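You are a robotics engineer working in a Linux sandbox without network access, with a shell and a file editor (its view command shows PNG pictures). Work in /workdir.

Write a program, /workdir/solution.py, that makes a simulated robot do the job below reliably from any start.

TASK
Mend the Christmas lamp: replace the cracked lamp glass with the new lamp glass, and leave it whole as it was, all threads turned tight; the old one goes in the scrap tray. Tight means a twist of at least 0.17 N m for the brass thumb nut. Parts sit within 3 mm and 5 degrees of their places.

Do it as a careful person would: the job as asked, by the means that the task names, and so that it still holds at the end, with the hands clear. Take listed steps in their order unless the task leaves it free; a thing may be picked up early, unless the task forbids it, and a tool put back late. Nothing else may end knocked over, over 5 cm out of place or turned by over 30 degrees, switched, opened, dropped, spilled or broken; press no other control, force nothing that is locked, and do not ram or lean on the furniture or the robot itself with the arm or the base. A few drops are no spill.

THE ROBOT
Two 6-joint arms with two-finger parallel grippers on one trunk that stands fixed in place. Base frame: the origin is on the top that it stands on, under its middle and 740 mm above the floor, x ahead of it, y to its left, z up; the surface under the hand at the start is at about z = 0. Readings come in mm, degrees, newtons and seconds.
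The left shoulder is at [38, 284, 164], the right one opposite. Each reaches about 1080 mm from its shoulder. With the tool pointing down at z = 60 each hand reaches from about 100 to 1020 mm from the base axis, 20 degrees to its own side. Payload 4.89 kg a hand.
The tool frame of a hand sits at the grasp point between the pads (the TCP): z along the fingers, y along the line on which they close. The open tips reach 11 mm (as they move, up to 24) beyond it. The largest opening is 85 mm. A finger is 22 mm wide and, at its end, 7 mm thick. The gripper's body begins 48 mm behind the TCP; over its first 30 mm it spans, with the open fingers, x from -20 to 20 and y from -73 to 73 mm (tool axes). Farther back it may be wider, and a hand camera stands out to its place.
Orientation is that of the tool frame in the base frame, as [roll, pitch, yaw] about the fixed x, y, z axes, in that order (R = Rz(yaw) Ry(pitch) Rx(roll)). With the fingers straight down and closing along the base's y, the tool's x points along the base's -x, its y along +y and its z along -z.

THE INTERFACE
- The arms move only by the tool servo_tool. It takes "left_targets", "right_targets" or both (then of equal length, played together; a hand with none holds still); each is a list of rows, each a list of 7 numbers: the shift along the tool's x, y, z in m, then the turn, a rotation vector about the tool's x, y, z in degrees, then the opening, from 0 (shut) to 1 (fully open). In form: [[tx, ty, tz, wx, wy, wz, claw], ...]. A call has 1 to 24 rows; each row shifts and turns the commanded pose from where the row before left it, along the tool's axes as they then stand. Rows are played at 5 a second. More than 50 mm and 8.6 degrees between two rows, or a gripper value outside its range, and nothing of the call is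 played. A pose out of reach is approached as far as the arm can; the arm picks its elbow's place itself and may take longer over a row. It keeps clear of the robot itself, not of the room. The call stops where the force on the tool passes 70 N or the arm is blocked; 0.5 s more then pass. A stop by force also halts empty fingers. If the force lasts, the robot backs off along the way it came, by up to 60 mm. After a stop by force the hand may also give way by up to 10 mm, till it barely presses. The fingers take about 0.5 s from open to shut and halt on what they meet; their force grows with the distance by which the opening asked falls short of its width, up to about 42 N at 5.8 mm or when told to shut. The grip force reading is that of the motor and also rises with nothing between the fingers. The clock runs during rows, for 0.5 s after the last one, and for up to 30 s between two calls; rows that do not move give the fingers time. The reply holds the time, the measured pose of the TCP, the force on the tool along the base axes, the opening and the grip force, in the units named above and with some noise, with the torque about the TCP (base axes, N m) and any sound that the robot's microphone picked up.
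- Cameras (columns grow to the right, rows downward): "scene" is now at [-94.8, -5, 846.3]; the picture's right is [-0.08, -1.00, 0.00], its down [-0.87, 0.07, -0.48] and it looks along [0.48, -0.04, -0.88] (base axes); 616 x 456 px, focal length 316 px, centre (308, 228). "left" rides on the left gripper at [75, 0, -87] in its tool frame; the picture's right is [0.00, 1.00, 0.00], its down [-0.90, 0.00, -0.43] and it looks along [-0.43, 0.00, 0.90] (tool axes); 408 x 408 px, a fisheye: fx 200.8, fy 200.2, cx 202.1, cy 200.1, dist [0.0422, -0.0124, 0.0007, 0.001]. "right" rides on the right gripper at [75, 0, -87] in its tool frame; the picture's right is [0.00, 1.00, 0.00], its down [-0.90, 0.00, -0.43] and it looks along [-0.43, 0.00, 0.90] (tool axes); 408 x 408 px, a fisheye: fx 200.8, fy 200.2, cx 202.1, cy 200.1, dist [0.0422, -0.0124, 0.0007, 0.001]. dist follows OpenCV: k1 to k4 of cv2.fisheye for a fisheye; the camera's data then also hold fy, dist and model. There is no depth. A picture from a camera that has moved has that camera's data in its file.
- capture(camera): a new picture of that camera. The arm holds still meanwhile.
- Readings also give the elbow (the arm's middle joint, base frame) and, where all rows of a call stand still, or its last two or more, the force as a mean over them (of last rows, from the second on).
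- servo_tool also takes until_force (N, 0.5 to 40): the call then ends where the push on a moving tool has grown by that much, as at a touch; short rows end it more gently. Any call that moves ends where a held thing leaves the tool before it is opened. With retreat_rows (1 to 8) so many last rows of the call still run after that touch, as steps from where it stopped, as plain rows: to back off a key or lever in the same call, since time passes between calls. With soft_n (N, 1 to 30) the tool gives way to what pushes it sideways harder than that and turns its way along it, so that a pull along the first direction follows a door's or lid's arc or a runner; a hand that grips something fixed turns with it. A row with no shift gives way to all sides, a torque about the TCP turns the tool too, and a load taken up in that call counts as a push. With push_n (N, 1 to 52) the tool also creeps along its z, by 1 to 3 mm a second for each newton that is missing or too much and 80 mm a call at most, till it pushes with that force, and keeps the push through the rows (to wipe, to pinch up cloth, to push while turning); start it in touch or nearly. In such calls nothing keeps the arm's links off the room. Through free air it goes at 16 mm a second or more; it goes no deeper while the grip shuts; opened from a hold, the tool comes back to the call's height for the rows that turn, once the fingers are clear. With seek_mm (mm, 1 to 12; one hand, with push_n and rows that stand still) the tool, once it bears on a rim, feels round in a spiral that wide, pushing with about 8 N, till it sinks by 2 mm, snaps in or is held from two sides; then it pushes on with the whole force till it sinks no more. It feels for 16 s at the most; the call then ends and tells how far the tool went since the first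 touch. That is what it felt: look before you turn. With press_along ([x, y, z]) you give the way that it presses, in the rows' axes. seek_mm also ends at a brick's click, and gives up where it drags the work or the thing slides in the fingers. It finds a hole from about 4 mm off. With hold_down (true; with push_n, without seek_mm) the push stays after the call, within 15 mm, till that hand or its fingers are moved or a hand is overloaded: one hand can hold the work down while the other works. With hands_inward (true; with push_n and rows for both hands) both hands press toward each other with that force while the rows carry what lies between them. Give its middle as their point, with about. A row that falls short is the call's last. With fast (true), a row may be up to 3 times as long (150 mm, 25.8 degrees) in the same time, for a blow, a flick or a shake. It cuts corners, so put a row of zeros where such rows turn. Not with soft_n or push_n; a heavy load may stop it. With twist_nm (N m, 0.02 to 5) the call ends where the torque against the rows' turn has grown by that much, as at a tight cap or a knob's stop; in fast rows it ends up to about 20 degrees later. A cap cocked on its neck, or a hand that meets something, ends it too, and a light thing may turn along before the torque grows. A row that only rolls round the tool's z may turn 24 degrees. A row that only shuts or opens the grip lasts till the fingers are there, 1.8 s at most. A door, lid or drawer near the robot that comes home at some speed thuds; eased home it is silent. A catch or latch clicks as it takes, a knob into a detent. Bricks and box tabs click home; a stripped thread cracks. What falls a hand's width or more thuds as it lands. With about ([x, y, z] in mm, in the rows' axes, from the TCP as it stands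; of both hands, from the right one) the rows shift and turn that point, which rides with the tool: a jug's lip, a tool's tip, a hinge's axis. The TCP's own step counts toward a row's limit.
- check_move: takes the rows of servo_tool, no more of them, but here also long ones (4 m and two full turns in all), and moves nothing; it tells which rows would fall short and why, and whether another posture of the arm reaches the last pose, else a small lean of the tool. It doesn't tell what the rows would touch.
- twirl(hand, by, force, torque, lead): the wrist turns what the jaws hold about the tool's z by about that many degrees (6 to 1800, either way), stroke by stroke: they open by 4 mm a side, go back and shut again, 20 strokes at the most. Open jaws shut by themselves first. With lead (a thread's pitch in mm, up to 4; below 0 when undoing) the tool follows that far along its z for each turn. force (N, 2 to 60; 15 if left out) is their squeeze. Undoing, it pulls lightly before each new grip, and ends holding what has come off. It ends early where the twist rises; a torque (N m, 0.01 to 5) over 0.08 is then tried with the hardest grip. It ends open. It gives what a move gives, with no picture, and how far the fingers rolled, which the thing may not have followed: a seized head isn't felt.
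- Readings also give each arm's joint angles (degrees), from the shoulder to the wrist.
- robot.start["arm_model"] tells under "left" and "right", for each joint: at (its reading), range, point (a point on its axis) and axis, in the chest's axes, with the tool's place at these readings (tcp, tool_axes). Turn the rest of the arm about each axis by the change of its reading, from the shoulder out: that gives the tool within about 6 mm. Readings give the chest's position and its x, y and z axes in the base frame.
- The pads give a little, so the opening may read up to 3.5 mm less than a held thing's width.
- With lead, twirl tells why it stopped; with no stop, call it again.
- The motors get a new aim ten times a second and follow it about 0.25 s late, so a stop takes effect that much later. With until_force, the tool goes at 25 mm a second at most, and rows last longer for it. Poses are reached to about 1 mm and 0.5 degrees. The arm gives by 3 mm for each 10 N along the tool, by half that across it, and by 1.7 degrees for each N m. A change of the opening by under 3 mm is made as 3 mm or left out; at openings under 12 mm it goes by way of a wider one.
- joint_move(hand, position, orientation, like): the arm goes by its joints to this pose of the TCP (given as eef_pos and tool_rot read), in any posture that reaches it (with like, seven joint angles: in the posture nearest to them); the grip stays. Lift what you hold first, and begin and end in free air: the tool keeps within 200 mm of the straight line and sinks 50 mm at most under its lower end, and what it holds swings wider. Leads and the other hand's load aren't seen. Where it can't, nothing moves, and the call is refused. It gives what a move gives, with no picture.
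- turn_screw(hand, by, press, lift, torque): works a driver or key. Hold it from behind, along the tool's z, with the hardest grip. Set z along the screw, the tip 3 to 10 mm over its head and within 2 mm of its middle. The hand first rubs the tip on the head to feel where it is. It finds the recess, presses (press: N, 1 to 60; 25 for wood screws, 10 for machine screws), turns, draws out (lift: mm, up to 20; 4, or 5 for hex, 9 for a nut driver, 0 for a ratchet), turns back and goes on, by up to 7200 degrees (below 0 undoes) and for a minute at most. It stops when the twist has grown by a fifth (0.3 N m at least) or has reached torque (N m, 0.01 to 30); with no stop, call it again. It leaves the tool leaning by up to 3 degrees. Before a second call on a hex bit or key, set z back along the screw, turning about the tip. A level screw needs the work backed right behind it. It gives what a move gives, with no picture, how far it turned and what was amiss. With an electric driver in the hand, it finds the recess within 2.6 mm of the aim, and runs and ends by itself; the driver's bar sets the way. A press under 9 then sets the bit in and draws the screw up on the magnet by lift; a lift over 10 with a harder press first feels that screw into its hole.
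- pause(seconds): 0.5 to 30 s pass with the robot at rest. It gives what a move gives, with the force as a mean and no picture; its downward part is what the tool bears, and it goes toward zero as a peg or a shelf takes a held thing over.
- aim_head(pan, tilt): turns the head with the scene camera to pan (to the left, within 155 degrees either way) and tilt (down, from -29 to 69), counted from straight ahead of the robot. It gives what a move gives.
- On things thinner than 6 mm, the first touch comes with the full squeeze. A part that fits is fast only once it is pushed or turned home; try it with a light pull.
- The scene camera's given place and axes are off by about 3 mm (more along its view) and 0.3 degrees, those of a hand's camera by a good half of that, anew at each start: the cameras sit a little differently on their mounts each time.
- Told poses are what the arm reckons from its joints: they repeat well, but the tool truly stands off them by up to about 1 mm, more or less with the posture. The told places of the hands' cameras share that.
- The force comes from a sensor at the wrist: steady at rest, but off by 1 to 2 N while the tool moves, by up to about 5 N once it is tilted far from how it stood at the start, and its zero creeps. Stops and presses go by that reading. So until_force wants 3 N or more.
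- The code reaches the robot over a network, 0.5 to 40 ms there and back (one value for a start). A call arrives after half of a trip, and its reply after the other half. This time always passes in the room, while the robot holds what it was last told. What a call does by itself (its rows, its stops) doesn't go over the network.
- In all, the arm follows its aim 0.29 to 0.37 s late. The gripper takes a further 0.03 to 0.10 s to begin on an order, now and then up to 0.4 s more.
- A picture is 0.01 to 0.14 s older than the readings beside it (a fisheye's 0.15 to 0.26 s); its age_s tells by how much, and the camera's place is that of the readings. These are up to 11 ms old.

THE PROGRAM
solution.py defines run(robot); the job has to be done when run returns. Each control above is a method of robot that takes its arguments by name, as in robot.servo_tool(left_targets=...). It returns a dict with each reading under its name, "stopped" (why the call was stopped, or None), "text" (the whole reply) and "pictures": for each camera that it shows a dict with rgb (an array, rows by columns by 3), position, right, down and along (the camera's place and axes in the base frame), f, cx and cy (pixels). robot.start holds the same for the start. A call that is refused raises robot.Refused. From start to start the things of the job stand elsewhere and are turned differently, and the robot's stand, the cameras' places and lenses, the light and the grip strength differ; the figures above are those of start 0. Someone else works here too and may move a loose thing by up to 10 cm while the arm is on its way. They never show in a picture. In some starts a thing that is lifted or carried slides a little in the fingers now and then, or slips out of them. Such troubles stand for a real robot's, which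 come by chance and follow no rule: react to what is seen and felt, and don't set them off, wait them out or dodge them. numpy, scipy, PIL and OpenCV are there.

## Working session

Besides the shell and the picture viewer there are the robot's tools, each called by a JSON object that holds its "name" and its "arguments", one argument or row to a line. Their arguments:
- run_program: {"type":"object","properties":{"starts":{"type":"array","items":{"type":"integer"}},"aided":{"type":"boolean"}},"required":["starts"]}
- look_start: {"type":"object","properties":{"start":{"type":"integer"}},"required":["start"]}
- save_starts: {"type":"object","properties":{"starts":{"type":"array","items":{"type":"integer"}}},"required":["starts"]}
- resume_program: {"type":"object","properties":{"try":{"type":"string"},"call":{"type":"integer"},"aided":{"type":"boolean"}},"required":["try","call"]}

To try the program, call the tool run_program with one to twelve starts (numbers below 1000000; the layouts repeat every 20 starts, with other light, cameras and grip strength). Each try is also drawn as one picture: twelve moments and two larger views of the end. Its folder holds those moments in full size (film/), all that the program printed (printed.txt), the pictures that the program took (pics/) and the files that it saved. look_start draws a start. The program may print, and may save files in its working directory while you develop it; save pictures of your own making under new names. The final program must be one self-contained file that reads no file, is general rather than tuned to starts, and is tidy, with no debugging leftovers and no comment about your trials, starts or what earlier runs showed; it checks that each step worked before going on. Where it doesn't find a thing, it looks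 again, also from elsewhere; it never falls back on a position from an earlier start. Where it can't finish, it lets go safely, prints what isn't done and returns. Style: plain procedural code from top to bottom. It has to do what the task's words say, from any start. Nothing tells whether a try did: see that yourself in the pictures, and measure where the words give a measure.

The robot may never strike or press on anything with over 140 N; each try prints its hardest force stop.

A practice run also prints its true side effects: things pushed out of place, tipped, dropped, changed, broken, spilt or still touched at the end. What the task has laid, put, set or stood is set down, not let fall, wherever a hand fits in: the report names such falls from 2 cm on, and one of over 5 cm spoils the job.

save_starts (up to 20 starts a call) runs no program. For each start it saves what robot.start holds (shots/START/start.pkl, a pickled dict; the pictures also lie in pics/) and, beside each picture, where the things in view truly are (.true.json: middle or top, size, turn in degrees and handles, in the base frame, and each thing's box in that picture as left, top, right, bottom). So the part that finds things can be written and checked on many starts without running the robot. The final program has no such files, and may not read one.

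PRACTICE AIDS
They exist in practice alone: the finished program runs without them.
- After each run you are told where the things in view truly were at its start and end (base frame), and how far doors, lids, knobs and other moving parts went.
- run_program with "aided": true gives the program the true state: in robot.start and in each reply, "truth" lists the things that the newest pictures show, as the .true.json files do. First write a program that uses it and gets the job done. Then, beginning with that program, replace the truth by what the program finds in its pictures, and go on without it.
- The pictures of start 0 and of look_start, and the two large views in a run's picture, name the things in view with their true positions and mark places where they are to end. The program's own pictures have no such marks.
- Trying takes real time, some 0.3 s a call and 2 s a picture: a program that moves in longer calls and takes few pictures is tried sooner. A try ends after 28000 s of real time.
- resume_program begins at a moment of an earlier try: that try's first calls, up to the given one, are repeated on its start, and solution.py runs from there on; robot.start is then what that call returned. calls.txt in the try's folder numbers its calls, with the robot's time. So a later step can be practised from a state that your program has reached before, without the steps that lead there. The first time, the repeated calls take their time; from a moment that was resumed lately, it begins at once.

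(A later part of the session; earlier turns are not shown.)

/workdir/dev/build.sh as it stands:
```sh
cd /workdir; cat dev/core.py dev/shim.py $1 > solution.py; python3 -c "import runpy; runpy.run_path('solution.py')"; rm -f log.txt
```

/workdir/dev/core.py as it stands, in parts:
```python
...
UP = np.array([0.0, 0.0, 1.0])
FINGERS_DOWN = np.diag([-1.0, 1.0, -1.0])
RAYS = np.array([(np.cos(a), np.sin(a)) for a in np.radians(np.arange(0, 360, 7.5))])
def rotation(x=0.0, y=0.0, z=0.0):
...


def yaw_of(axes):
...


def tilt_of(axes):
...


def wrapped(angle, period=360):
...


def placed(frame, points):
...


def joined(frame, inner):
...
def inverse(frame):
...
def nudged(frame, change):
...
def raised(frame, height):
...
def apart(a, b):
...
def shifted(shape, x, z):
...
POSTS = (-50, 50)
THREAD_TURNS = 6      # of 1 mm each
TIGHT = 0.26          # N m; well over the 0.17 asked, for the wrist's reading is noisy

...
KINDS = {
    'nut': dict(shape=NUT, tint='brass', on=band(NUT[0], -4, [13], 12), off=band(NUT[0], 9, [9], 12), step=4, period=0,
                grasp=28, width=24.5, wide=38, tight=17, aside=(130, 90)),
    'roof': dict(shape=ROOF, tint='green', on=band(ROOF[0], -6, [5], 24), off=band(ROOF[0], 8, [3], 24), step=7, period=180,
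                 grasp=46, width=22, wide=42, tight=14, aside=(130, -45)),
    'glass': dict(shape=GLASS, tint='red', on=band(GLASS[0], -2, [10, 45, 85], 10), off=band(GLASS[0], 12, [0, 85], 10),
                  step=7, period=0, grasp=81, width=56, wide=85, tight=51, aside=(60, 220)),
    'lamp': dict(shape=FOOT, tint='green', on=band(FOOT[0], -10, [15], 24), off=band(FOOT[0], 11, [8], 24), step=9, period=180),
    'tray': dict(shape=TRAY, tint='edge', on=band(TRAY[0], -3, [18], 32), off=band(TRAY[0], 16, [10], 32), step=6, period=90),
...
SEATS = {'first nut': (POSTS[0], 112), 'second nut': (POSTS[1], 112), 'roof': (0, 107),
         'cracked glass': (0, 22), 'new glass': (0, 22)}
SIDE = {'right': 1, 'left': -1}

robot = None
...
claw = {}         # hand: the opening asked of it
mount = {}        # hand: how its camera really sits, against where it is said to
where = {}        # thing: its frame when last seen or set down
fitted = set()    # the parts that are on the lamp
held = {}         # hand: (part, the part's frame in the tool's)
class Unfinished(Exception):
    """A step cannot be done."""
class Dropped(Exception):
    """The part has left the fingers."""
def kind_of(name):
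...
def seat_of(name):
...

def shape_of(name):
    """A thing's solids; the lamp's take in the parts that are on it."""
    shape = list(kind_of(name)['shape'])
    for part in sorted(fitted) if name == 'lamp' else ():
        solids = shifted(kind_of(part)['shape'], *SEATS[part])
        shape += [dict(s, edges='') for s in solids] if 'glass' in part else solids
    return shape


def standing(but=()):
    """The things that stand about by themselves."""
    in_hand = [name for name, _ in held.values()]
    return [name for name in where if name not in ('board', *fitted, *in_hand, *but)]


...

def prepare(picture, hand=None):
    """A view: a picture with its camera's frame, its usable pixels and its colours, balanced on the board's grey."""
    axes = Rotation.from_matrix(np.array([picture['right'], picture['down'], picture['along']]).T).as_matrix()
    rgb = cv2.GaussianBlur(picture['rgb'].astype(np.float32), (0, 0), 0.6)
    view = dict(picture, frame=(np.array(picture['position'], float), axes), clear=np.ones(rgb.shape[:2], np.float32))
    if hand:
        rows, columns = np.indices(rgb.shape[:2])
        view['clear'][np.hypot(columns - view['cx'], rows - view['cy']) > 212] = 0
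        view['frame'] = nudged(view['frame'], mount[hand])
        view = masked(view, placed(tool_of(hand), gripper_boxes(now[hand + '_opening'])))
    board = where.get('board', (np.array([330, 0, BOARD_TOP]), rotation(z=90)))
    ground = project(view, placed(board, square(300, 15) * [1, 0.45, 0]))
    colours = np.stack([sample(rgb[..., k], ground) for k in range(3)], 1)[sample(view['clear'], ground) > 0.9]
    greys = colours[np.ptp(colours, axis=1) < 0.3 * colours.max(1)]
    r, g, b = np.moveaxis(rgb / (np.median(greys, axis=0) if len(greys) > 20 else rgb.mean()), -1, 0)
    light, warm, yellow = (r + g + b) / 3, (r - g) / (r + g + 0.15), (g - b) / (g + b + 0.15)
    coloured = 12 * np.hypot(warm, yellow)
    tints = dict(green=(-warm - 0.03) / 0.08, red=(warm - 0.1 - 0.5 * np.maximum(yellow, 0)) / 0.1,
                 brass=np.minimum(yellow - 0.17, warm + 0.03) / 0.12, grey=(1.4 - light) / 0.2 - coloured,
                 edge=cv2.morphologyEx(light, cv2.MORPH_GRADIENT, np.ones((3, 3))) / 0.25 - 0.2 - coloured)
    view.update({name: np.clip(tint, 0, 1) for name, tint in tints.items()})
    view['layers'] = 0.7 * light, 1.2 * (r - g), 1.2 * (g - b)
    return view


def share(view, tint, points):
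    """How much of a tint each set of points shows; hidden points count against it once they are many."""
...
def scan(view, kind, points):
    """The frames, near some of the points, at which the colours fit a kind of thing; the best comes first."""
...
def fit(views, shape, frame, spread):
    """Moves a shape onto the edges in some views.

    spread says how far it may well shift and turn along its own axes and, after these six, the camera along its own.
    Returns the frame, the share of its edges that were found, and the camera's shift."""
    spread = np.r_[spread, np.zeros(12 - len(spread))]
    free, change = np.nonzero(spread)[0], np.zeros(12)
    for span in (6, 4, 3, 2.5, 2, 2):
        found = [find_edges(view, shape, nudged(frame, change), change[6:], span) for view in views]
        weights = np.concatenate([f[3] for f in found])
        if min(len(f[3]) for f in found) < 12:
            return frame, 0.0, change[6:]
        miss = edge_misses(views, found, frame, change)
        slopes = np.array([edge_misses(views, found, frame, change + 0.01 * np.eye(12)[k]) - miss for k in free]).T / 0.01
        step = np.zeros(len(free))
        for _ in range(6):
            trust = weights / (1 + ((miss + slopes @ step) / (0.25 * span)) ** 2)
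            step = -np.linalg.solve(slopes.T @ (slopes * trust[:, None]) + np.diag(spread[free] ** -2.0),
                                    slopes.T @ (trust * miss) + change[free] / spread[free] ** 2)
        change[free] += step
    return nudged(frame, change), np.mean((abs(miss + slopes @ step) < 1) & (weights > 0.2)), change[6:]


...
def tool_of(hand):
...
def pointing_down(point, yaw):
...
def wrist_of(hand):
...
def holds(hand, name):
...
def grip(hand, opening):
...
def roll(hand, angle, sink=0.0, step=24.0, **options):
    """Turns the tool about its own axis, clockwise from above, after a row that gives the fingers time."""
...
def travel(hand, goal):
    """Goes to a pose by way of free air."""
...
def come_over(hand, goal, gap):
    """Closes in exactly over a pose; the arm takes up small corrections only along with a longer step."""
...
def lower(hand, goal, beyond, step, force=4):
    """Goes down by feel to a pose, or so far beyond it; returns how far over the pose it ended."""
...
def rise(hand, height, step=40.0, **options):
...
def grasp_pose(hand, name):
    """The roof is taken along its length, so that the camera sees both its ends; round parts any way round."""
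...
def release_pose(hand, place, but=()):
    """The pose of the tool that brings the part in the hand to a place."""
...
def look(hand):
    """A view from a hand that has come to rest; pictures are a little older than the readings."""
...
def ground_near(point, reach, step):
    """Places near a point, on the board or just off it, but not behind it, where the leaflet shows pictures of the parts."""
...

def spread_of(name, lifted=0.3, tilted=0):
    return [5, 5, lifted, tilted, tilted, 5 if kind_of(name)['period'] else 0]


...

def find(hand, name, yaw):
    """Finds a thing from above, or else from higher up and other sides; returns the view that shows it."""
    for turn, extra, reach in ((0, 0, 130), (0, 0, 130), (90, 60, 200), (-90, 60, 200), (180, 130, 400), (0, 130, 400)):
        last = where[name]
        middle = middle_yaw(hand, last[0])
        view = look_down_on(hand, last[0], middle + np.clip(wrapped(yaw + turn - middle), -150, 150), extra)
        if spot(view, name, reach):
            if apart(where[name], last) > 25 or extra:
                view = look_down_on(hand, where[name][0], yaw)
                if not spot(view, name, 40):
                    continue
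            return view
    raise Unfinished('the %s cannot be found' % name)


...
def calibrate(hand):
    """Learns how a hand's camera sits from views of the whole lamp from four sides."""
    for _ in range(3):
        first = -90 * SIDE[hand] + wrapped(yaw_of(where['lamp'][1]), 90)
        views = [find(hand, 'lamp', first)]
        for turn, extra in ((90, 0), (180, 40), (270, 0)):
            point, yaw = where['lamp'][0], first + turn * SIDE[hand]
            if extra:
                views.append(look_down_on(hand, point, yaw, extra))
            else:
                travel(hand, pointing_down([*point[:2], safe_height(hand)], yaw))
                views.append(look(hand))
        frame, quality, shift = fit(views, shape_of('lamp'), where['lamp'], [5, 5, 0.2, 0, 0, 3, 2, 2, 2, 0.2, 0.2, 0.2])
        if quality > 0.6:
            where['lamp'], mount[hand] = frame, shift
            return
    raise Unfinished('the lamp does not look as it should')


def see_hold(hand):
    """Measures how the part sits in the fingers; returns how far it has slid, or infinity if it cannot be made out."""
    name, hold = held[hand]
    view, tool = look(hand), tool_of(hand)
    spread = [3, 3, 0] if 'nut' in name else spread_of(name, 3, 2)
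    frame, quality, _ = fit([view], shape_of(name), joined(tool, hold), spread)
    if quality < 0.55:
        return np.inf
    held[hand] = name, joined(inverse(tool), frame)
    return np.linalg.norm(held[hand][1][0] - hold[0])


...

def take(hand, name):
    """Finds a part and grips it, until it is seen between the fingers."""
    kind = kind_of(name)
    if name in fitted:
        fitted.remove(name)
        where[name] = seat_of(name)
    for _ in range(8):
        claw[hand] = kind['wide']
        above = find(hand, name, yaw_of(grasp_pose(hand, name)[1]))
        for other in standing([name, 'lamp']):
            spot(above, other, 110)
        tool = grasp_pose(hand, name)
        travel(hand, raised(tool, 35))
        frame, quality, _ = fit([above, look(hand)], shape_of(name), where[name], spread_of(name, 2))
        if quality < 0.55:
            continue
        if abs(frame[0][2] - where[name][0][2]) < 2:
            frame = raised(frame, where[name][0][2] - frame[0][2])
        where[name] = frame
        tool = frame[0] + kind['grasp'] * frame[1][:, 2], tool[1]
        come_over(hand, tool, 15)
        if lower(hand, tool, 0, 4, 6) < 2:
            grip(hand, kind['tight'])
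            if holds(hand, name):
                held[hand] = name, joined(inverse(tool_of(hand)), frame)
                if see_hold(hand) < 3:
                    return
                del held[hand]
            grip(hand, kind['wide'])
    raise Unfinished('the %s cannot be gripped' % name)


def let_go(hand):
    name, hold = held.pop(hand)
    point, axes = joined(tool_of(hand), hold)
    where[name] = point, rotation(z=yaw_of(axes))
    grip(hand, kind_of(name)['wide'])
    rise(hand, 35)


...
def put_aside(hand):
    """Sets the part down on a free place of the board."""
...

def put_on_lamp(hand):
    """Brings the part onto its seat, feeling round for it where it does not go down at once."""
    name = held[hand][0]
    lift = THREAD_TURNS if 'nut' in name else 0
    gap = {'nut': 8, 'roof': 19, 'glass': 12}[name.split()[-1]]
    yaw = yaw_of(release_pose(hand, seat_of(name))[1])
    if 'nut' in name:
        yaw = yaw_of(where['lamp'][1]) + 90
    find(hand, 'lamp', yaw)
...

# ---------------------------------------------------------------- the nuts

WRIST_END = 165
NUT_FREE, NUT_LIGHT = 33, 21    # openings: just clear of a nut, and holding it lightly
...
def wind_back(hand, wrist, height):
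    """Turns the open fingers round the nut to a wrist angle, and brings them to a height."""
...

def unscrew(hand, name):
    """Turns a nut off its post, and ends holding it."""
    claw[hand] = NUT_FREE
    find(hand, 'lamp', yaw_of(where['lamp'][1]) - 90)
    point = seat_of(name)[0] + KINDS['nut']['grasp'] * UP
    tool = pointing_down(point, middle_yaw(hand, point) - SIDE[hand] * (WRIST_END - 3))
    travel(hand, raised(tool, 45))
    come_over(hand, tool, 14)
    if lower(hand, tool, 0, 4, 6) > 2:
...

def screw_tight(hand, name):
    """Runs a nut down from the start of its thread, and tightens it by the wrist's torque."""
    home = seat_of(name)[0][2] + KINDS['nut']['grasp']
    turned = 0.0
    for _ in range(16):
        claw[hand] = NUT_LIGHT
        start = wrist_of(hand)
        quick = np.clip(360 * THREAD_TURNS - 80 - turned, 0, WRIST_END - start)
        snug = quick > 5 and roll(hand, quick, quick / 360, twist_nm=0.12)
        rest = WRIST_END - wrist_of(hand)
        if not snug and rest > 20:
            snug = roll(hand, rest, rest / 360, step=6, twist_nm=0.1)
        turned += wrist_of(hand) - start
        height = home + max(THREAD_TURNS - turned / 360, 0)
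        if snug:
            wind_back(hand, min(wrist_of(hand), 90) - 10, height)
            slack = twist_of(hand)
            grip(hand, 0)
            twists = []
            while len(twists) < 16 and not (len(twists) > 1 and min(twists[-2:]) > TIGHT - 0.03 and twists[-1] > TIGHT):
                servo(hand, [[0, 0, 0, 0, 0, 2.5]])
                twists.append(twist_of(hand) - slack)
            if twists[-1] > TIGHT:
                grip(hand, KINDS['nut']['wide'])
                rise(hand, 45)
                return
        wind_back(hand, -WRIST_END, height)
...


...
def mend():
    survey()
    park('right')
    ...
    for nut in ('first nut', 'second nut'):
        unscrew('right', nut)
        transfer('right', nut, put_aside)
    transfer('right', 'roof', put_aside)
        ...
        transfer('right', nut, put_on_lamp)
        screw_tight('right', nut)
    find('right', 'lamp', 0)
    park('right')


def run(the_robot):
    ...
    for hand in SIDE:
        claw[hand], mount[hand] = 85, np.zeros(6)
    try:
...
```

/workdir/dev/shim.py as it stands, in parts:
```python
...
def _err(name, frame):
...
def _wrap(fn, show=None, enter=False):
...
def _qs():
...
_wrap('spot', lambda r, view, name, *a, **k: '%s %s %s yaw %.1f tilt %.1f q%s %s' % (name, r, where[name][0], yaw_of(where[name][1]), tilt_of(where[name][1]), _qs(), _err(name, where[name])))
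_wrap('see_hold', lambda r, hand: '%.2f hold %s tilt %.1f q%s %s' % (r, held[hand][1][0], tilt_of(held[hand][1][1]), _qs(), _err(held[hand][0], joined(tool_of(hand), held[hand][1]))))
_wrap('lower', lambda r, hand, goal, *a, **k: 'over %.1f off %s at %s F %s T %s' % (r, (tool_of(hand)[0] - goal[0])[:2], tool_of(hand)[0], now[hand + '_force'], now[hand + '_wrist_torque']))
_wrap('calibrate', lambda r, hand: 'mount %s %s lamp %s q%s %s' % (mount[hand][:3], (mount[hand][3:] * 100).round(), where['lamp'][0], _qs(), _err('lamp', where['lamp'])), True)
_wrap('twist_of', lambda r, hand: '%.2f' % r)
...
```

```bash
cd /workdir && cp dev/core.py dev/core_v1.py && python3 - <<'E'
s=open('dev/core.py').read()
def rep(a,b,n=1):
    global s
    assert s.count(a)==n,(s.count(a),a)
    s=s.replace(a,b)
def between(a,b,new):
    global s
    i=s.index(a); j=s.index(b,i); s=s[:i]+new+s[j:]

rep("mount = {}        # hand: how its camera really sits, against where it is said to","mount = {}        # hand: its camera's frame in the tool's")
between("def shape_of(name):","def standing(",'''def shape_of(name, edged=()):
    """A thing's solids. The lamp's take in the parts on it, which have some play and so give no edges unless named."""
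    shape = list(kind_of(name)['shape'])
    for part in sorted(fitted) if name == 'lamp' else ():
        solids = shifted(kind_of(part)['shape'], *SEATS[part])
        shape += solids if part in edged else [dict(s, edges='') for s in solids]
    return shape


''')
rep('''def prepare(picture, hand=None):''','''def camera_of(picture):
    axes = np.array([picture['right'], picture['down'], picture['along']]).T
    return np.array(picture['position'], float), Rotation.from_matrix(axes).as_matrix()


def prepare(picture, hand=None):''')
rep("""    axes = Rotation.from_matrix(np.array([picture['right'], picture['down'], picture['along']]).T).as_matrix()
    rgb =""","    rgb =")
rep("frame=(np.array(picture['position'], float), axes), clear","frame=camera_of(picture), clear")
rep("view['frame'] = nudged(view['frame'], mount[hand])","view['frame'] = joined(tool_of(hand), mount[hand])")
rep("Returns the frame, the share of its edges that were found, and the camera's shift.","Returns the frame, the share of its edges found in the poorest view, and the camera's shift.")
rep("""    return nudged(frame, change), np.mean((abs(miss + slopes @ step) < 1) & (weights > 0.2)), change[6:]
""","""    met = np.split((abs(miss + slopes @ step) < 1) & (weights > 0.2), np.cumsum([len(f[3]) for f in found])[:-1])
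    return nudged(frame, change), min(part.mean() for part in met), change[6:]


def locate(views, name, frame):
    \"\"\"Fits a thing at the height and lean that it had, unless another clearly fits better; returns frame and quality.\"\"\"
    turn = 5 if kind_of(name)['period'] else 0
    level, quality, _ = fit(views, shape_of(name), frame, [5, 5, 0, 0, 0, turn])
    if name in SEATS:
        loose, better, _ = fit(views, shape_of(name), frame, [5, 5, 3, 3, 3, turn])
        if better > quality + 0.1:
            return loose, better
    return level, quality
""")
between("def spread_of(","def find(",'''def on_lamp(name):
    return name in SEATS and apart(where[name], seat_of(name)) < 20


def spot(view, name, reach):
    """Looks for a thing within reach of its last place, and notes where it is; returns whether it was found."""
    kind, last = kind_of(name), where[name]
    twins = [other for other in standing([name]) if kind_of(other) is kind]
    guesses = [raised(seat_of(name), lift) for lift in (0, 6, 14)] if on_lamp(name) else [last]
    for searched in (False, True):
        if searched:
            guesses = scan(view, kind, ground_near(last[0], reach, kind['step']))
            guesses.sort(key=lambda frame: apart(frame, last))
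        for guess in guesses:
            frame, quality = locate([view], name, guess)
            colour = share(view, kind['tint'], placed(frame, kind['on']))
            if quality > max(0.55, 1.1 - colour) and colour > 0.25 and all(apart(frame, where[twin]) > 15 for twin in twins):
                turn = wrapped(yaw_of(frame[1]) - yaw_of(last[1]), kind['period']) if kind['period'] else 0
                where[name] = frame[0], frame[1] @ rotation(z=yaw_of(last[1]) + turn - yaw_of(frame[1]))
                return True
    return False


''')
rep("""        frame, quality, shift = fit(views, shape_of('lamp'), where['lamp'], [5, 5, 0.2, 0, 0, 3, 2, 2, 2, 0.2, 0.2, 0.2])
        if quality > 0.6:
            where['lamp'], mount[hand] = frame, shift
""","""        shape = shape_of('lamp', edged=('first nut', 'second nut', 'roof'))
        frame, quality, shift = fit(views, shape, where['lamp'], [5, 5, 0, 0, 0, 3, 2, 2, 2, 0.25, 0.25, 0.25])
        if quality > 0.6:
            where['lamp'], mount[hand] = frame, nudged(mount[hand], shift)
""")
rep("""    spread = [3, 3, 0] if 'nut' in name else spread_of(name, 3, 2)
    frame, quality, _ = fit([view], shape_of(name), joined(tool, hold), spread)
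""","""    frame, quality = locate([view], name, joined(tool, hold))
""")
between("def take(hand, name):","def let_go(",'''def take(hand, name):
    """Finds a part and grips it, until it is seen between the fingers."""
    kind = kind_of(name)
    for _ in range(8):
        claw[hand] = kind['wide']
        if name in fitted:
            above = find(hand, 'lamp', yaw_of(where['lamp'][1]) - 90)
            where[name] = seat_of(name)
        else:
            above = find(hand, name, yaw_of(grasp_pose(hand, name)[1]))
        for other in standing([name, 'lamp']):
            spot(above, other, 110)
        tool = grasp_pose(hand, name)
        travel(hand, raised(tool, 35))
        frame, quality = locate([above, look(hand)], name, where[name])
        if quality < 0.55:
            continue
        where[name] = frame
        tool = frame[0] + kind['grasp'] * frame[1][:, 2], tool[1]
        come_over(hand, tool, 15)
        if lower(hand, tool, 0, 4, 6) < 2:
            grip(hand, kind['tight'])
            if holds(hand, name):
                held[hand] = name, joined(inverse(tool_of(hand)), frame)
                if see_hold(hand) < 3:
                    fitted.discard(name)
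                    return
                del held[hand]
            grip(hand, kind['wide'])
    raise Unfinished('the %s cannot be gripped' % name)


''')
between("def put_on_lamp(hand):","# ---------------------------------------------------------------- the nuts",'''def seating_pose(hand, place, yaw):
    """The upright pose of the tool, or the leaning one for a part held aslant, that brings the part to a place."""
    name, hold = held[hand]
    if kind_of(name)['period']:
        yaw = yaw_of(joined(place, inverse(hold))[1])
    axes = pointing_down(place[0], yaw)[1]
    if tilt_of(hold[1]) > 2:
        axes = Rotation.align_vectors([UP], [axes @ hold[1][:, 2]])[0].as_matrix() @ axes
    return place[0] - axes @ hold[0], axes


def put_on_lamp(hand):
    """Brings the part onto its seat, trying round about where it does not go down at once; returns whether it sits."""
    name = held[hand][0]
    kind = kind_of(name)
    yaw = yaw_of(release_pose(hand, seat_of(name))[1])
    find(hand, 'lamp', yaw)
    place = raised(seat_of(name), kind['thread'])
    travel(hand, raised(seating_pose(hand, place, yaw), kind['gap'] + 10))
    for dx, dy, turn in TRIES:
        if see_hold(hand) > kind['slide']:
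            put_aside(hand)
            return False
        tool = seating_pose(hand, nudged(place, [dx, dy, 0, 0, 0, turn]), yaw)
        come_over(hand, tool, kind['gap'])
        if lower(hand, tool, 3, 1.2) < 2:
            break
        rise(hand, kind['gap'])
    else:
        put_aside(hand)
        return False
    if kind['thread']:
        del held[hand]
        screw_tight(hand, name)
    else:
        let_go(hand)
        frame, quality = locate([look(hand)], name, seat_of(name))
    fitted.add(name)
    return True


def transfer(hand, name, put):
    """Takes a part and puts it somewhere; takes it anew whenever it slips out or did not get there."""
    for _ in range(8):
        try:
            if hand not in held:
                take(hand, name)
                if kind_of(name)['thread'] and on_lamp(name):
                    unscrew(hand)
            if put(hand):
                return
        except Dropped:
            print('The %s slipped out of the fingers; taking it again.' % name)
    raise Unfinished('the %s cannot be put in its place' % name)


''')
between("def unscrew(hand, name):","def screw_tight(",'''def unscrew(hand):
    """Turns the nut in the fingers off its post, and lifts it clear."""
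    name, _ = held.pop(hand)
    nut = kind_of(name)
    home = seat_of(name)[0][2] + nut['grasp']
    turned = 360 * (where[name][0][2] - seat_of(name)[0][2])
    for stroke in range(12):
        wind_back(hand, WRIST_END, home + min(turned / 360, nut['thread']))
        start = wrist_of(hand)
        if stroke == 0:
            grip(hand, 0)
            roll(hand, -30, step=5)
        claw[hand] = NUT_LIGHT
        angle = wrist_of(hand) + WRIST_END
        roll(hand, -angle, -angle / 360)
        if not holds(hand, name):
            raise Dropped(name)
        turned += start - wrist_of(hand)
        if turned > 360 * nut['thread'] + 90:
            where[name] = raised(seat_of(name), nut['thread'])
            grip(hand, nut['tight'])
            held[hand] = name, ((tool_of(hand)[0][2] - where[name][0][2]) * UP, FINGERS_DOWN)
            if not rise(hand, 7, 1.5, until_force=3):
                return
            del held[hand]
    raise Unfinished('the %s does not come off' % name)


''')
rep("360 * THREAD_TURNS - 80 - turned","360 * KINDS['nut']['thread'] - 80 - turned")
rep("max(THREAD_TURNS - turned / 360, 0)","max(KINDS['nut']['thread'] - turned / 360, 0)")
rep("THREAD_TURNS = 6      # of 1 mm each\n","")
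rep("tight=17, aside=(130, 90))","tight=17, aside=(130, 90), gap=8, slide=1, thread=6)")
rep("tight=14, aside=(130, -45))","tight=14, aside=(130, -45), gap=19, slide=8, thread=0)")
rep("step=7, period=0, grasp=81, width=56, wide=85, tight=51, aside=(60, 220))","step=7, period=0,\n                  grasp=81, width=56, wide=85, tight=51, aside=(60, 220), gap=12, slide=8, thread=0)")
rep("SIDE = {'right'","""# Shifts and turns, from its seat, with which a part is offered to it.
TRIES = [(0, 0, 0)] + [(*(r * RAYS[k]), turn * (-1) ** n) for r, turn, step in ((1.1, 0.3, 8), (2.2, 0.6, 6))
                       for n, k in enumerate(range(0, 48, step))]
SIDE = {'right'""")
rep("""        unscrew('right', nut)
        transfer('right', nut, put_aside)""","""        transfer('right', nut, put_aside)""")
rep("""        screw_tight('right', nut)
""","")
rep("claw[hand], mount[hand] = 85, np.zeros(6)","claw[hand] = 85\n        mount[hand] = joined(inverse(tool_of(hand)), camera_of(robot.start['pictures'][hand]))")
open('dev/core.py','w').write(s)

t=open('dev/shim.py').read()
t=t.replace("'mount %s %s lamp %s q%s %s' % (mount[hand][:3], (mount[hand][3:] * 100).round(),","'mount %s lamp %s q%s %s' % (mount[hand][0],")
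t=t.replace("_wrap('see_hold',","_wrap('locate', lambda r, views, name, frame: '%s %s moved %s yaw %.1f tilt %.1f q%s %s' % (name, r[0][0], r[0][0] - frame[0], wrapped(yaw_of(r[0][1]) - yaw_of(frame[1])), tilt_of(r[0][1]), _qs(), _err(name, r[0])) if _sys._getframe(2).f_code.co_name not in ('spot', 'see_hold') else None)\n_wrap('see_hold',")
open('dev/shim.py','w').write(t)
E
sh dev/build.sh; grep -n "spread_of\|THREAD_TURNS" dev/core.py
```

```text
(no output)
```

{"name": "run_program", "arguments": {
  "starts": [12,13,14,15,16,17,18,19],
  "aided": true
}}

```text
start 12: the program ran to its end; ended at 557 s after 370 calls; force stops 0; side effects: none; picture: runs/014_start12/film.png
truly, at the start (base frame, mm): new lamp glass middle [211.0, 154.0, 52.0], turned -119.0 degrees; lamp roof middle [265.0, -20.0, 135.0], turned -90.0 degrees; brass thumb nut middle [265.0, 30.0, 128.0], turned -90.0 degrees; brass thumb nut middle [265.0, -70.0, 128.0], turned -90.0 degrees; cracked lamp glass middle [265.0, -20.0, 74.0], turned -90.0 degrees; scrap tray top [325.0, -240.0, 13.0], turned -90.0 degrees; lamp leaflet middle [560.0, -20.0, 133.0], turned -90.0 degrees; scrap tray middle [325.0, -240.0, 19.0], turned -90.0 degrees
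truly, at the end (base frame, mm): new lamp glass middle [265.0, -20.0, 74.0], turned -129.0 degrees; lamp roof middle [265.0, -21.0, 135.0], turned -91.0 degrees; brass thumb nut middle [265.0, 29.0, 128.0], turned 25.0 degrees; brass thumb nut middle [264.0, -71.0, 128.0], turned -26.0 degrees; cracked lamp glass middle [322.0, -240.0, 56.0], turned -90.0 degrees; scrap tray top [325.0, -240.0, 13.0], turned -90.0 degrees; scrap tray middle [325.0, -240.0, 19.0], turned -90.0 degrees

start 13: the program ran to its end; ended at 643 s after 436 calls; force stops 0; side effects: none; picture: runs/014_start13/film.png
truly, at the start (base frame, mm): new lamp glass middle [287.0, 197.0, 52.0], turned 56.0 degrees; lamp roof middle [315.0, -20.0, 135.0], turned -90.0 degrees; brass thumb nut middle [315.0, 30.0, 128.0], turned -90.0 degrees; brass thumb nut middle [315.0, -70.0, 128.0], turned -90.0 degrees; cracked lamp glass middle [315.0, -20.0, 74.0], turned -90.0 degrees; scrap tray top [375.0, -240.0, 13.0], turned -90.0 degrees; lamp leaflet middle [610.0, -20.0, 133.0], turned -90.0 degrees; scrap tray middle [375.0, -240.0, 19.0], turned -90.0 degrees
truly, at the end (base frame, mm): new lamp glass middle [315.0, -19.0, 74.0], turned 30.0 degrees; lamp roof middle [315.0, -21.0, 135.0], turned -91.0 degrees; brass thumb nut middle [315.0, 30.0, 128.0], turned 37.0 degrees; brass thumb nut middle [314.0, -70.0, 128.0], turned -17.0 degrees; cracked lamp glass middle [373.0, -241.0, 56.0], turned -90.0 degrees; scrap tray top [375.0, -240.0, 13.0], turned -90.0 degrees; scrap tray middle [375.0, -240.0, 19.0], turned -90.0 degrees
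The roof slipped out of the fingers; taking it again.
The roof slipped out of the fingers; taking it again.

start 14: the program ran to its end; ended at 601 s after 383 calls; force stops 0; side effects: none; picture: runs/014_start14/film.png
truly, at the start (base frame, mm): new lamp glass middle [301.0, 196.0, 52.0], turned -11.0 degrees; lamp roof middle [265.0, 30.0, 135.0], turned -90.0 degrees; brass thumb nut middle [265.0, 80.0, 128.0], turned -90.0 degrees; brass thumb nut middle [265.0, -20.0, 128.0], turned -90.0 degrees; cracked lamp glass middle [265.0, 30.0, 74.0], turned -90.0 degrees; scrap tray top [325.0, -190.0, 13.0], turned -90.0 degrees; lamp leaflet middle [560.0, 30.0, 133.0], turned -90.0 degrees; scrap tray middle [325.0, -190.0, 19.0], turned -90.0 degrees; grey project board middle [295.0, 30.0, 5.0], turned -90.0 degrees; lamp foot middle [265.0, 30.0, 70.0], turned -90.0 degrees
truly, at the end (base frame, mm): new lamp glass middle [264.0, 30.0, 74.0], turned -30.0 degrees; lamp roof middle [265.0, 29.0, 135.0], turned -90.0 degrees; brass thumb nut middle [265.0, 79.0, 128.0], turned -19.0 degrees; brass thumb nut middle [265.0, -21.0, 128.0], turned -16.0 degrees; cracked lamp glass middle [324.0, -190.0, 56.0], turned -90.0 degrees; scrap tray top [325.0, -190.0, 13.0], turned -90.0 degrees; scrap tray middle [325.0, -190.0, 19.0], turned -90.0 degrees
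The roof slipped out of the fingers; taking it again.

start 15: the program ran to its end; ended at 656 s after 384 calls; force stops 0; side effects: none; picture: runs/014_start15/film.png
truly, at the start (base frame, mm): new lamp glass middle [360.0, 245.0, 52.0], turned 142.0 degrees; lamp roof middle [315.0, -20.0, 135.0], turned -90.0 degrees; brass thumb nut middle [315.0, 30.0, 128.0], turned -90.0 degrees; brass thumb nut middle [315.0, -70.0, 128.0], turned -90.0 degrees; cracked lamp glass middle [315.0, -20.0, 74.0], turned -90.0 degrees; scrap tray top [375.0, -240.0, 13.0], turned -90.0 degrees; scrap tray middle [375.0, -240.0, 19.0], turned -90.0 degrees; lamp leaflet middle [613.0, -25.0, 133.0], turned -90.0 degrees; lamp foot middle [315.0, -20.0, 70.0], turned -90.0 degrees; grey project board middle [345.0, -20.0, 5.0], turned -90.0 degrees
truly, at the end (base frame, mm): new lamp glass middle [315.0, -20.0, 74.0], turned 119.0 degrees; lamp roof middle [315.0, -20.0, 136.0], turned -91.0 degrees; brass thumb nut middle [417.0, 121.0, 17.0], turned 43.0 degrees; brass thumb nut middle [316.0, -70.0, 129.0], turned -26.0 degrees; cracked lamp glass middle [372.0, -240.0, 56.0], turned -90.0 degrees; scrap tray top [375.0, -240.0, 13.0], turned -90.0 degrees; lamp foot middle [315.0, -20.0, 70.0], turned -90.0 degrees; grey project board middle [345.0, -20.0, 5.0], turned -90.0 degrees; scrap tray middle [375.0, -240.0, 19.0], turned -90.0 degrees; lamp leaflet middle [613.0, -25.0, 133.0], turned -90.0 degrees
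The first nut slipped out of the fingers; taking it again.
Not done: the first nut does not get tight

start 16: the program ran to its end; ended at 658 s after 432 calls; force stops 0; side effects: none; picture: runs/014_start16/film.png
truly, at the start (base frame, mm): new lamp glass middle [444.0, 214.0, 52.0], turned -77.0 degrees; lamp roof middle [315.0, -20.0, 135.0], turned -90.0 degrees; brass thumb nut middle [315.0, 30.0, 128.0], turned -90.0 degrees; brass thumb nut middle [315.0, -70.0, 128.0], turned -90.0 degrees; cracked lamp glass middle [315.0, -20.0, 74.0], turned -90.0 degrees; scrap tray top [375.0, -240.0, 13.0], turned -90.0 degrees; lamp leaflet middle [610.0, -20.0, 133.0], turned -90.0 degrees; scrap tray middle [375.0, -240.0, 19.0], turned -90.0 degrees
truly, at the end (base frame, mm): new lamp glass middle [315.0, -20.0, 74.0], turned -114.0 degrees; lamp roof middle [315.0, -19.0, 135.0], turned -90.0 degrees; brass thumb nut middle [315.0, 30.0, 128.0], turned 12.0 degrees; brass thumb nut middle [314.0, -70.0, 128.0], turned 2.0 degrees; cracked lamp glass middle [374.0, -239.0, 56.0], turned -90.0 degrees; scrap tray top [375.0, -240.0, 13.0], turned -90.0 degrees; scrap tray middle [375.0, -240.0, 19.0], turned -90.0 degrees

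start 17: the program ran to its end; ended at 567 s after 383 calls; force stops 0; side effects: none; picture: runs/014_start17/film.png
truly, at the start (base frame, mm): new lamp glass middle [231.0, 201.0, 52.0], turned 69.0 degrees; lamp roof middle [265.0, 30.0, 135.0], turned -90.0 degrees; brass thumb nut middle [265.0, 80.0, 128.0], turned -90.0 degrees; brass thumb nut middle [265.0, -20.0, 128.0], turned -90.0 degrees; cracked lamp glass middle [265.0, 30.0, 74.0], turned -90.0 degrees; scrap tray top [325.0, -190.0, 13.0], turned -90.0 degrees; lamp leaflet middle [560.0, 30.0, 133.0], turned -90.0 degrees; scrap tray middle [325.0, -190.0, 19.0], turned -90.0 degrees
truly, at the end (base frame, mm): new lamp glass middle [266.0, 30.0, 74.0], turned 45.0 degrees; lamp roof middle [266.0, 30.0, 135.0], turned -90.0 degrees; brass thumb nut middle [266.0, 80.0, 128.0], turned 0.0 degrees; brass thumb nut middle [265.0, -20.0, 128.0], turned 8.0 degrees; cracked lamp glass middle [328.0, -190.0, 56.0], turned -90.0 degrees; scrap tray top [325.0, -190.0, 13.0], turned -90.0 degrees; scrap tray middle [325.0, -190.0, 19.0], turned -90.0 degrees

start 18: the program ran to its end; ended at 603 s after 382 calls; force stops 0; side effects: none; picture: runs/014_start18/film.png
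truly, at the start (base frame, mm): new lamp glass middle [314.0, 110.0, 52.0], turned -34.0 degrees; lamp roof middle [315.0, -70.0, 135.0], turned -90.0 degrees; brass thumb nut middle [315.0, -20.0, 128.0], turned -90.0 degrees; brass thumb nut middle [315.0, -120.0, 128.0], turned -90.0 degrees; cracked lamp glass middle [315.0, -70.0, 74.0], turned -90.0 degrees; scrap tray top [375.0, -290.0, 13.0], turned -90.0 degrees; lamp leaflet middle [610.0, -70.0, 133.0], turned -90.0 degrees; scrap tray middle [375.0, -290.0, 19.0], turned -90.0 degrees; grey project board middle [345.0, -70.0, 5.0], turned -90.0 degrees; lamp foot middle [315.0, -70.0, 70.0], turned -90.0 degrees
truly, at the end (base frame, mm): new lamp glass middle [314.0, -71.0, 74.0], turned -60.0 degrees; lamp roof middle [315.0, -69.0, 135.0], turned -91.0 degrees; brass thumb nut middle [315.0, -20.0, 128.0], turned -34.0 degrees; brass thumb nut middle [314.0, -120.0, 128.0], turned -14.0 degrees; cracked lamp glass middle [373.0, -291.0, 56.0], turned -91.0 degrees; scrap tray top [375.0, -290.0, 13.0], turned -90.0 degrees; scrap tray middle [375.0, -290.0, 19.0], turned -90.0 degrees

start 19: the program ran to its end; ended at 571 s after 378 calls; force stops 0; side effects: none; picture: runs/014_start19/film.png
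truly, at the start (base frame, mm): new lamp glass middle [371.0, 259.0, 52.0], turned -109.0 degrees; lamp roof middle [315.0, 30.0, 135.0], turned -90.0 degrees; brass thumb nut middle [315.0, 80.0, 128.0], turned -90.0 degrees; brass thumb nut middle [315.0, -20.0, 128.0], turned -90.0 degrees; cracked lamp glass middle [315.0, 30.0, 74.0], turned -90.0 degrees; scrap tray top [375.0, -190.0, 13.0], turned -90.0 degrees; lamp leaflet middle [610.0, 30.0, 133.0], turned -90.0 degrees; scrap tray middle [375.0, -190.0, 19.0], turned -90.0 degrees
truly, at the end (base frame, mm): new lamp glass middle [315.0, 28.0, 74.0], turned -148.0 degrees; lamp roof middle [315.0, 30.0, 135.0], turned -90.0 degrees; brass thumb nut middle [315.0, 79.0, 128.0], turned 39.0 degrees; brass thumb nut middle [315.0, -21.0, 128.0], turned -21.0 degrees; cracked lamp glass middle [378.0, -191.0, 56.0], turned -90.0 degrees; scrap tray top [375.0, -190.0, 13.0], turned -90.0 degrees; scrap tray middle [375.0, -190.0, 19.0], turned -90.0 degrees
```

```bash
cd /workdir; sed -n '/transfer left new/,$p' runs/014_start15/log.txt | grep -v "pic \|spot tray\|spot cracked" | cut -c1-200
```

```text
  307  > transfer left new glass
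  307    > take left new glass
  310      spot new glass True [360.2 244.8   9. ] yaw -6.0 tilt 0.0 q[0.94, 1.0] err [ 0.2 -0.2 -0.5] yaw 0.0 ttilt 0
  310      spot first nut True [448.3  61.2   9. ] yaw -165.0 tilt 0.0 q[1.0, 1.0] err [ 0.3  0.2 -0.5] yaw 0.0 ttilt 180
  310      spot second nut True [418.  121.5   9. ] yaw -165.2 tilt 0.0 q[1.0, 1.0] err [ 1.   0.5 -0.5] yaw 0.0 ttilt 0
  310      spot roof False [448.4 -59.9   9. ] yaw 90.2 tilt 0.0 q[0.0, 0.0] err [-0.6  0.1 -0.5] yaw 0.2 ttilt 0
  314      locate new glass [360.2 244.8   9. ] moved [ 0. -0.  0.] yaw 0.0 tilt 0.0 q[0.0, 0.0] err [47.2 52.8 -0.5] yaw 0.0 ttilt 0
  316      spot new glass True [313.6 191.3   9. ] yaw -6.0 tilt 0.0 q[0.05, 0.05, 0.81, 0.9] err [ 0.6 -0.7 -0.5] yaw 0.0 ttilt 0
  319      spot new glass True [313.5 191.2   6.7] yaw -6.0 tilt 0.1 q[0.89, 1.0] err [ 0.4 -0.8 -2.8] yaw 0.0 ttilt 0
  319      spot first nut True [447.8  61.2   9. ] yaw -165.0 tilt 0.0 q[0.78, 0.75] err [-0.2  0.2 -0.5] yaw 0.0 ttilt 180
  319      spot second nut True [417.7 121.5   9. ] yaw -165.2 tilt 0.0 q[1.0, 1.0] err [ 0.7  0.5 -0.5] yaw 0.0 ttilt 0
  319      spot roof True [450.5 -58.4   9. ] yaw 91.4 tilt 0.0 q[0.94, 0.92] err [ 1.5  1.6 -0.5] yaw 1.4 ttilt 0
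  322      locate new glass [313.5 191.4   8.1] moved [0.  0.2 1.3] yaw 0.0 tilt 0.1 q[0.76, 0.89] err [ 0.5 -0.7 -1.4] yaw 0.0 ttilt 0
  329      lower over 0.3 off [ 0.2 -0.5] at [313.8 190.7  89.4] F [0.5, -0.3, -0.7] T [0.03, 0.07, -0.01]
  331      see_hold 0.22 hold [ 0.7 -0.1 81.6] tilt 0.2 q[0.86, 0.9] err [ 0.6  0.1 -1.4] yaw 0.0 ttilt 0
  331    > put_on_lamp left
  336      spot lamp True [315.  -20.6   9. ] yaw 90.1 tilt 0.0 q[0.92] err [ 0.  -0.6  0. ] yaw 0.1 ttilt 0
  339      see_hold 0.08 hold [ 0.6 -0.1 81.6] tilt 0.2 q[0.86, 0.84] err [ 0.4 -0.2 -1.3] yaw 0.0 ttilt 0
  348      lower over -1.1 off [-0.2  0.3] at [315.2 -20.8 111.5] F [-0.2, 0.1, 0.0] T [0.01, -0.05, -0.01]
  351      locate new glass [314.6 -19.7  31. ] moved [-0.4  0.9  0. ] yaw 0.0 tilt 0.0 q[0.84, 0.93] err [-0.4  0.3 -0.5] yaw 0.0 ttilt 0
  355  > transfer right roof
  355    > take right roof
  361      spot roof True [449.4 -59.6   9. ] yaw 90.0 tilt 0.0 q[0.99, 1.0] err [ 0.4  0.4 -0.5] yaw -0.0 ttilt 0
  361      spot first nut True [447.4  60.6   7.4] yaw -165.0 tilt 1.6 q[0.73, 0.84] err [-0.6 -0.2 -2.1] yaw 0.0 ttilt 180
  361      spot second nut False [417.7 121.5   9. ] yaw -165.2 tilt 0.0 q[0.94, 0.94, 0.75, 0.64] err [ 0.7  0.5 -0.5] yaw 0.0 ttilt 0
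  365      locate roof [449.5 -59.7   9. ] moved [ 0.1 -0.   0. ] yaw 0.0 tilt 0.0 q[0.98, 0.99] err [ 0.5  0.3 -0.5] yaw -0.0 ttilt 0
  369      lower over 0.1 off [ 0.3 -0.6] at [449.8 -60.3  55.1] F [0.2, 0.1, 0.2] T [-0.01, 0.04, -0.01]
  372      see_hold 0.53 hold [-0.  -0.1 46.1] tilt 0.0 q[0.99, 0.99] err [ 0.7 -0.2 -0.6] yaw 0.0 ttilt 0
  372    > put_on_lamp right
  376      spot lamp True [315.2 -20.    9. ] yaw 90.0 tilt 0.0 q[0.87] err [ 0.2 -0.   0. ] yaw 0.0 ttilt 0
  379      see_hold 0.27 hold [-0.3 -0.  46.1] tilt 0.0 q[0.93, 0.93] err [ 0.3 -0.2  0.3] yaw 0.1 ttilt 0
  387      lower over -0.0 off [ 0. -0.] at [315.5 -20.1 162.1] F [0.7, 0.3, 0.1] T [-0.01, 0.09, 0.0]
  390      locate roof [314.9 -19.8 116. ] moved [-0.3  0.2  0. ] yaw 0.1 tilt 0.0 q[0.95, 0.93] err [-0.1  0.2 -0.5] yaw 0.1 ttilt 0
  390  > transfer right first nut
  390    > take right first nut
  392      spot first nut True [448.3  61.    7.4] yaw -165.0 tilt 1.6 q[1.0, 1.0] err [ 0.3  0.2 -2.1] yaw 0.0 ttilt 180
  392      spot second nut True [418.  121.4   9. ] yaw -165.2 tilt 0.0 q[1.0, 1.0] err [ 1.   0.4 -0.5] yaw 0.0 ttilt 0
  396      locate first nut [448.3  60.9   7.4] moved [-0.  -0.1  0. ] yaw 0.0 tilt 1.6 q[0.59, 0.68] err [ 0.2  0.1 -2.1] yaw 0.0 ttilt 180
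  400      lower over 0.0 off [0.1 0. ] at [448.3  61.7  35.4] F [-0.1, 0.8, 0.1] T [-0.1, -0.01, 0.0]
  402      see_hold 2.30 hold [-2.2  0.2 27.9] tilt 1.6 q[0.59, 0.59] err [-2.  -0.3 -2.1] yaw 0.0 ttilt 180
  402    > put_on_lamp right
  407      spot lamp True [315.3 -19.8   9. ] yaw 89.8 tilt 0.0 q[0.94] err [0.3 0.2 0. ] yaw -0.2 ttilt 0
  410      see_hold 0.11 hold [-2.3  0.2 27.9] tilt 1.6 q[0.56, 0.61] err [-1.6  1.2 -1.5] yaw 0.0 ttilt 180
  418      lower over 2.2 off [0.4 0.5] at [317.2 -70.8 157.1] F [-0.3, 0.1, 0.0] T [0.01, -0.04, 0.0]
  419      see_hold 0.11 hold [-2.1  0.2 27.9] tilt 1.6 q[0.63, 0.62] err [-1.1  0.6 -1.5] yaw 0.0 ttilt 180
  426      lower over 2.4 off [0.2 0.1] at [317.  -70.  157.3] F [0.7, -0.4, 1.0] T [0.09, 0.11, 0.0]
  427      see_hold 0.16 hold [-2.2  0.4 27.9] tilt 1.6 q[0.59, 0.62] err [-0.8  1.6 -1.3] yaw 0.0 ttilt 180
  436      lower over -2.7 off [-0.6  0.2] at [315.4 -70.4 152.2] F [0.2, -0.6, 0.0] T [0.09, 0.05, -0.01]
  436      > screw_tight right first nut
  443        wind_back [315.  -70.4 152.6] F [0.1, 1.1, 0.4]
  453        wind_back [315.7 -70.  149.5] F [-0.1, 0.2, -0.3]
  461        wind_back [315.3 -70.4 149.4] F [0.0, 0.2, 0.0]
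  469        wind_back [315.6 -70.3 149.3] F [0.8, -0.1, -0.1]
  477        wind_back [315.4 -70.  149.1] F [0.1, -0.3, -0.6]
  485        wind_back [315.3 -69.8 149. ] F [0.5, -0.1, -0.4]
  498        wind_back [315.5 -70.3 148.5] F [0.4, 0.0, -1.1]
  516        wind_back [315.4 -70.2 148.7] F [-0.5, 0.2, -0.2]
  534        wind_back [315.5 -70.5 148.2] F [-0.1, 0.7, 0.1]
  551        wind_back [315.3 -69.9 149.9] F [0.4, 0.6, -0.6]
  568        wind_back [315.5 -70.3 148.6] F [0.5, 0.2, -0.6]
  586        wind_back [315.5 -69.9 148.8] F [-0.2, -0.3, -0.3]
  603        wind_back [315.3 -70.  149.1] F [1.0, -0.5, 0.0]
  621        wind_back [315.4 -70.4 148.6] F [0.5, 0.9, -0.5]
  638        wind_back [315.4 -70.2 148.6] F [0.8, -0.1, -0.3]
  656        wind_back [315.4 -70.  148.6] F [0.2, 0.5, -0.7]
  656        ! screw_tight Unfinished('the first nut does not get tight')
  656      ! put_on_lamp Unfinished('the first nut does not get tight')
  656    ! transfer Unfinished('the first nut does not get tight')
  656  END cpu 8
```

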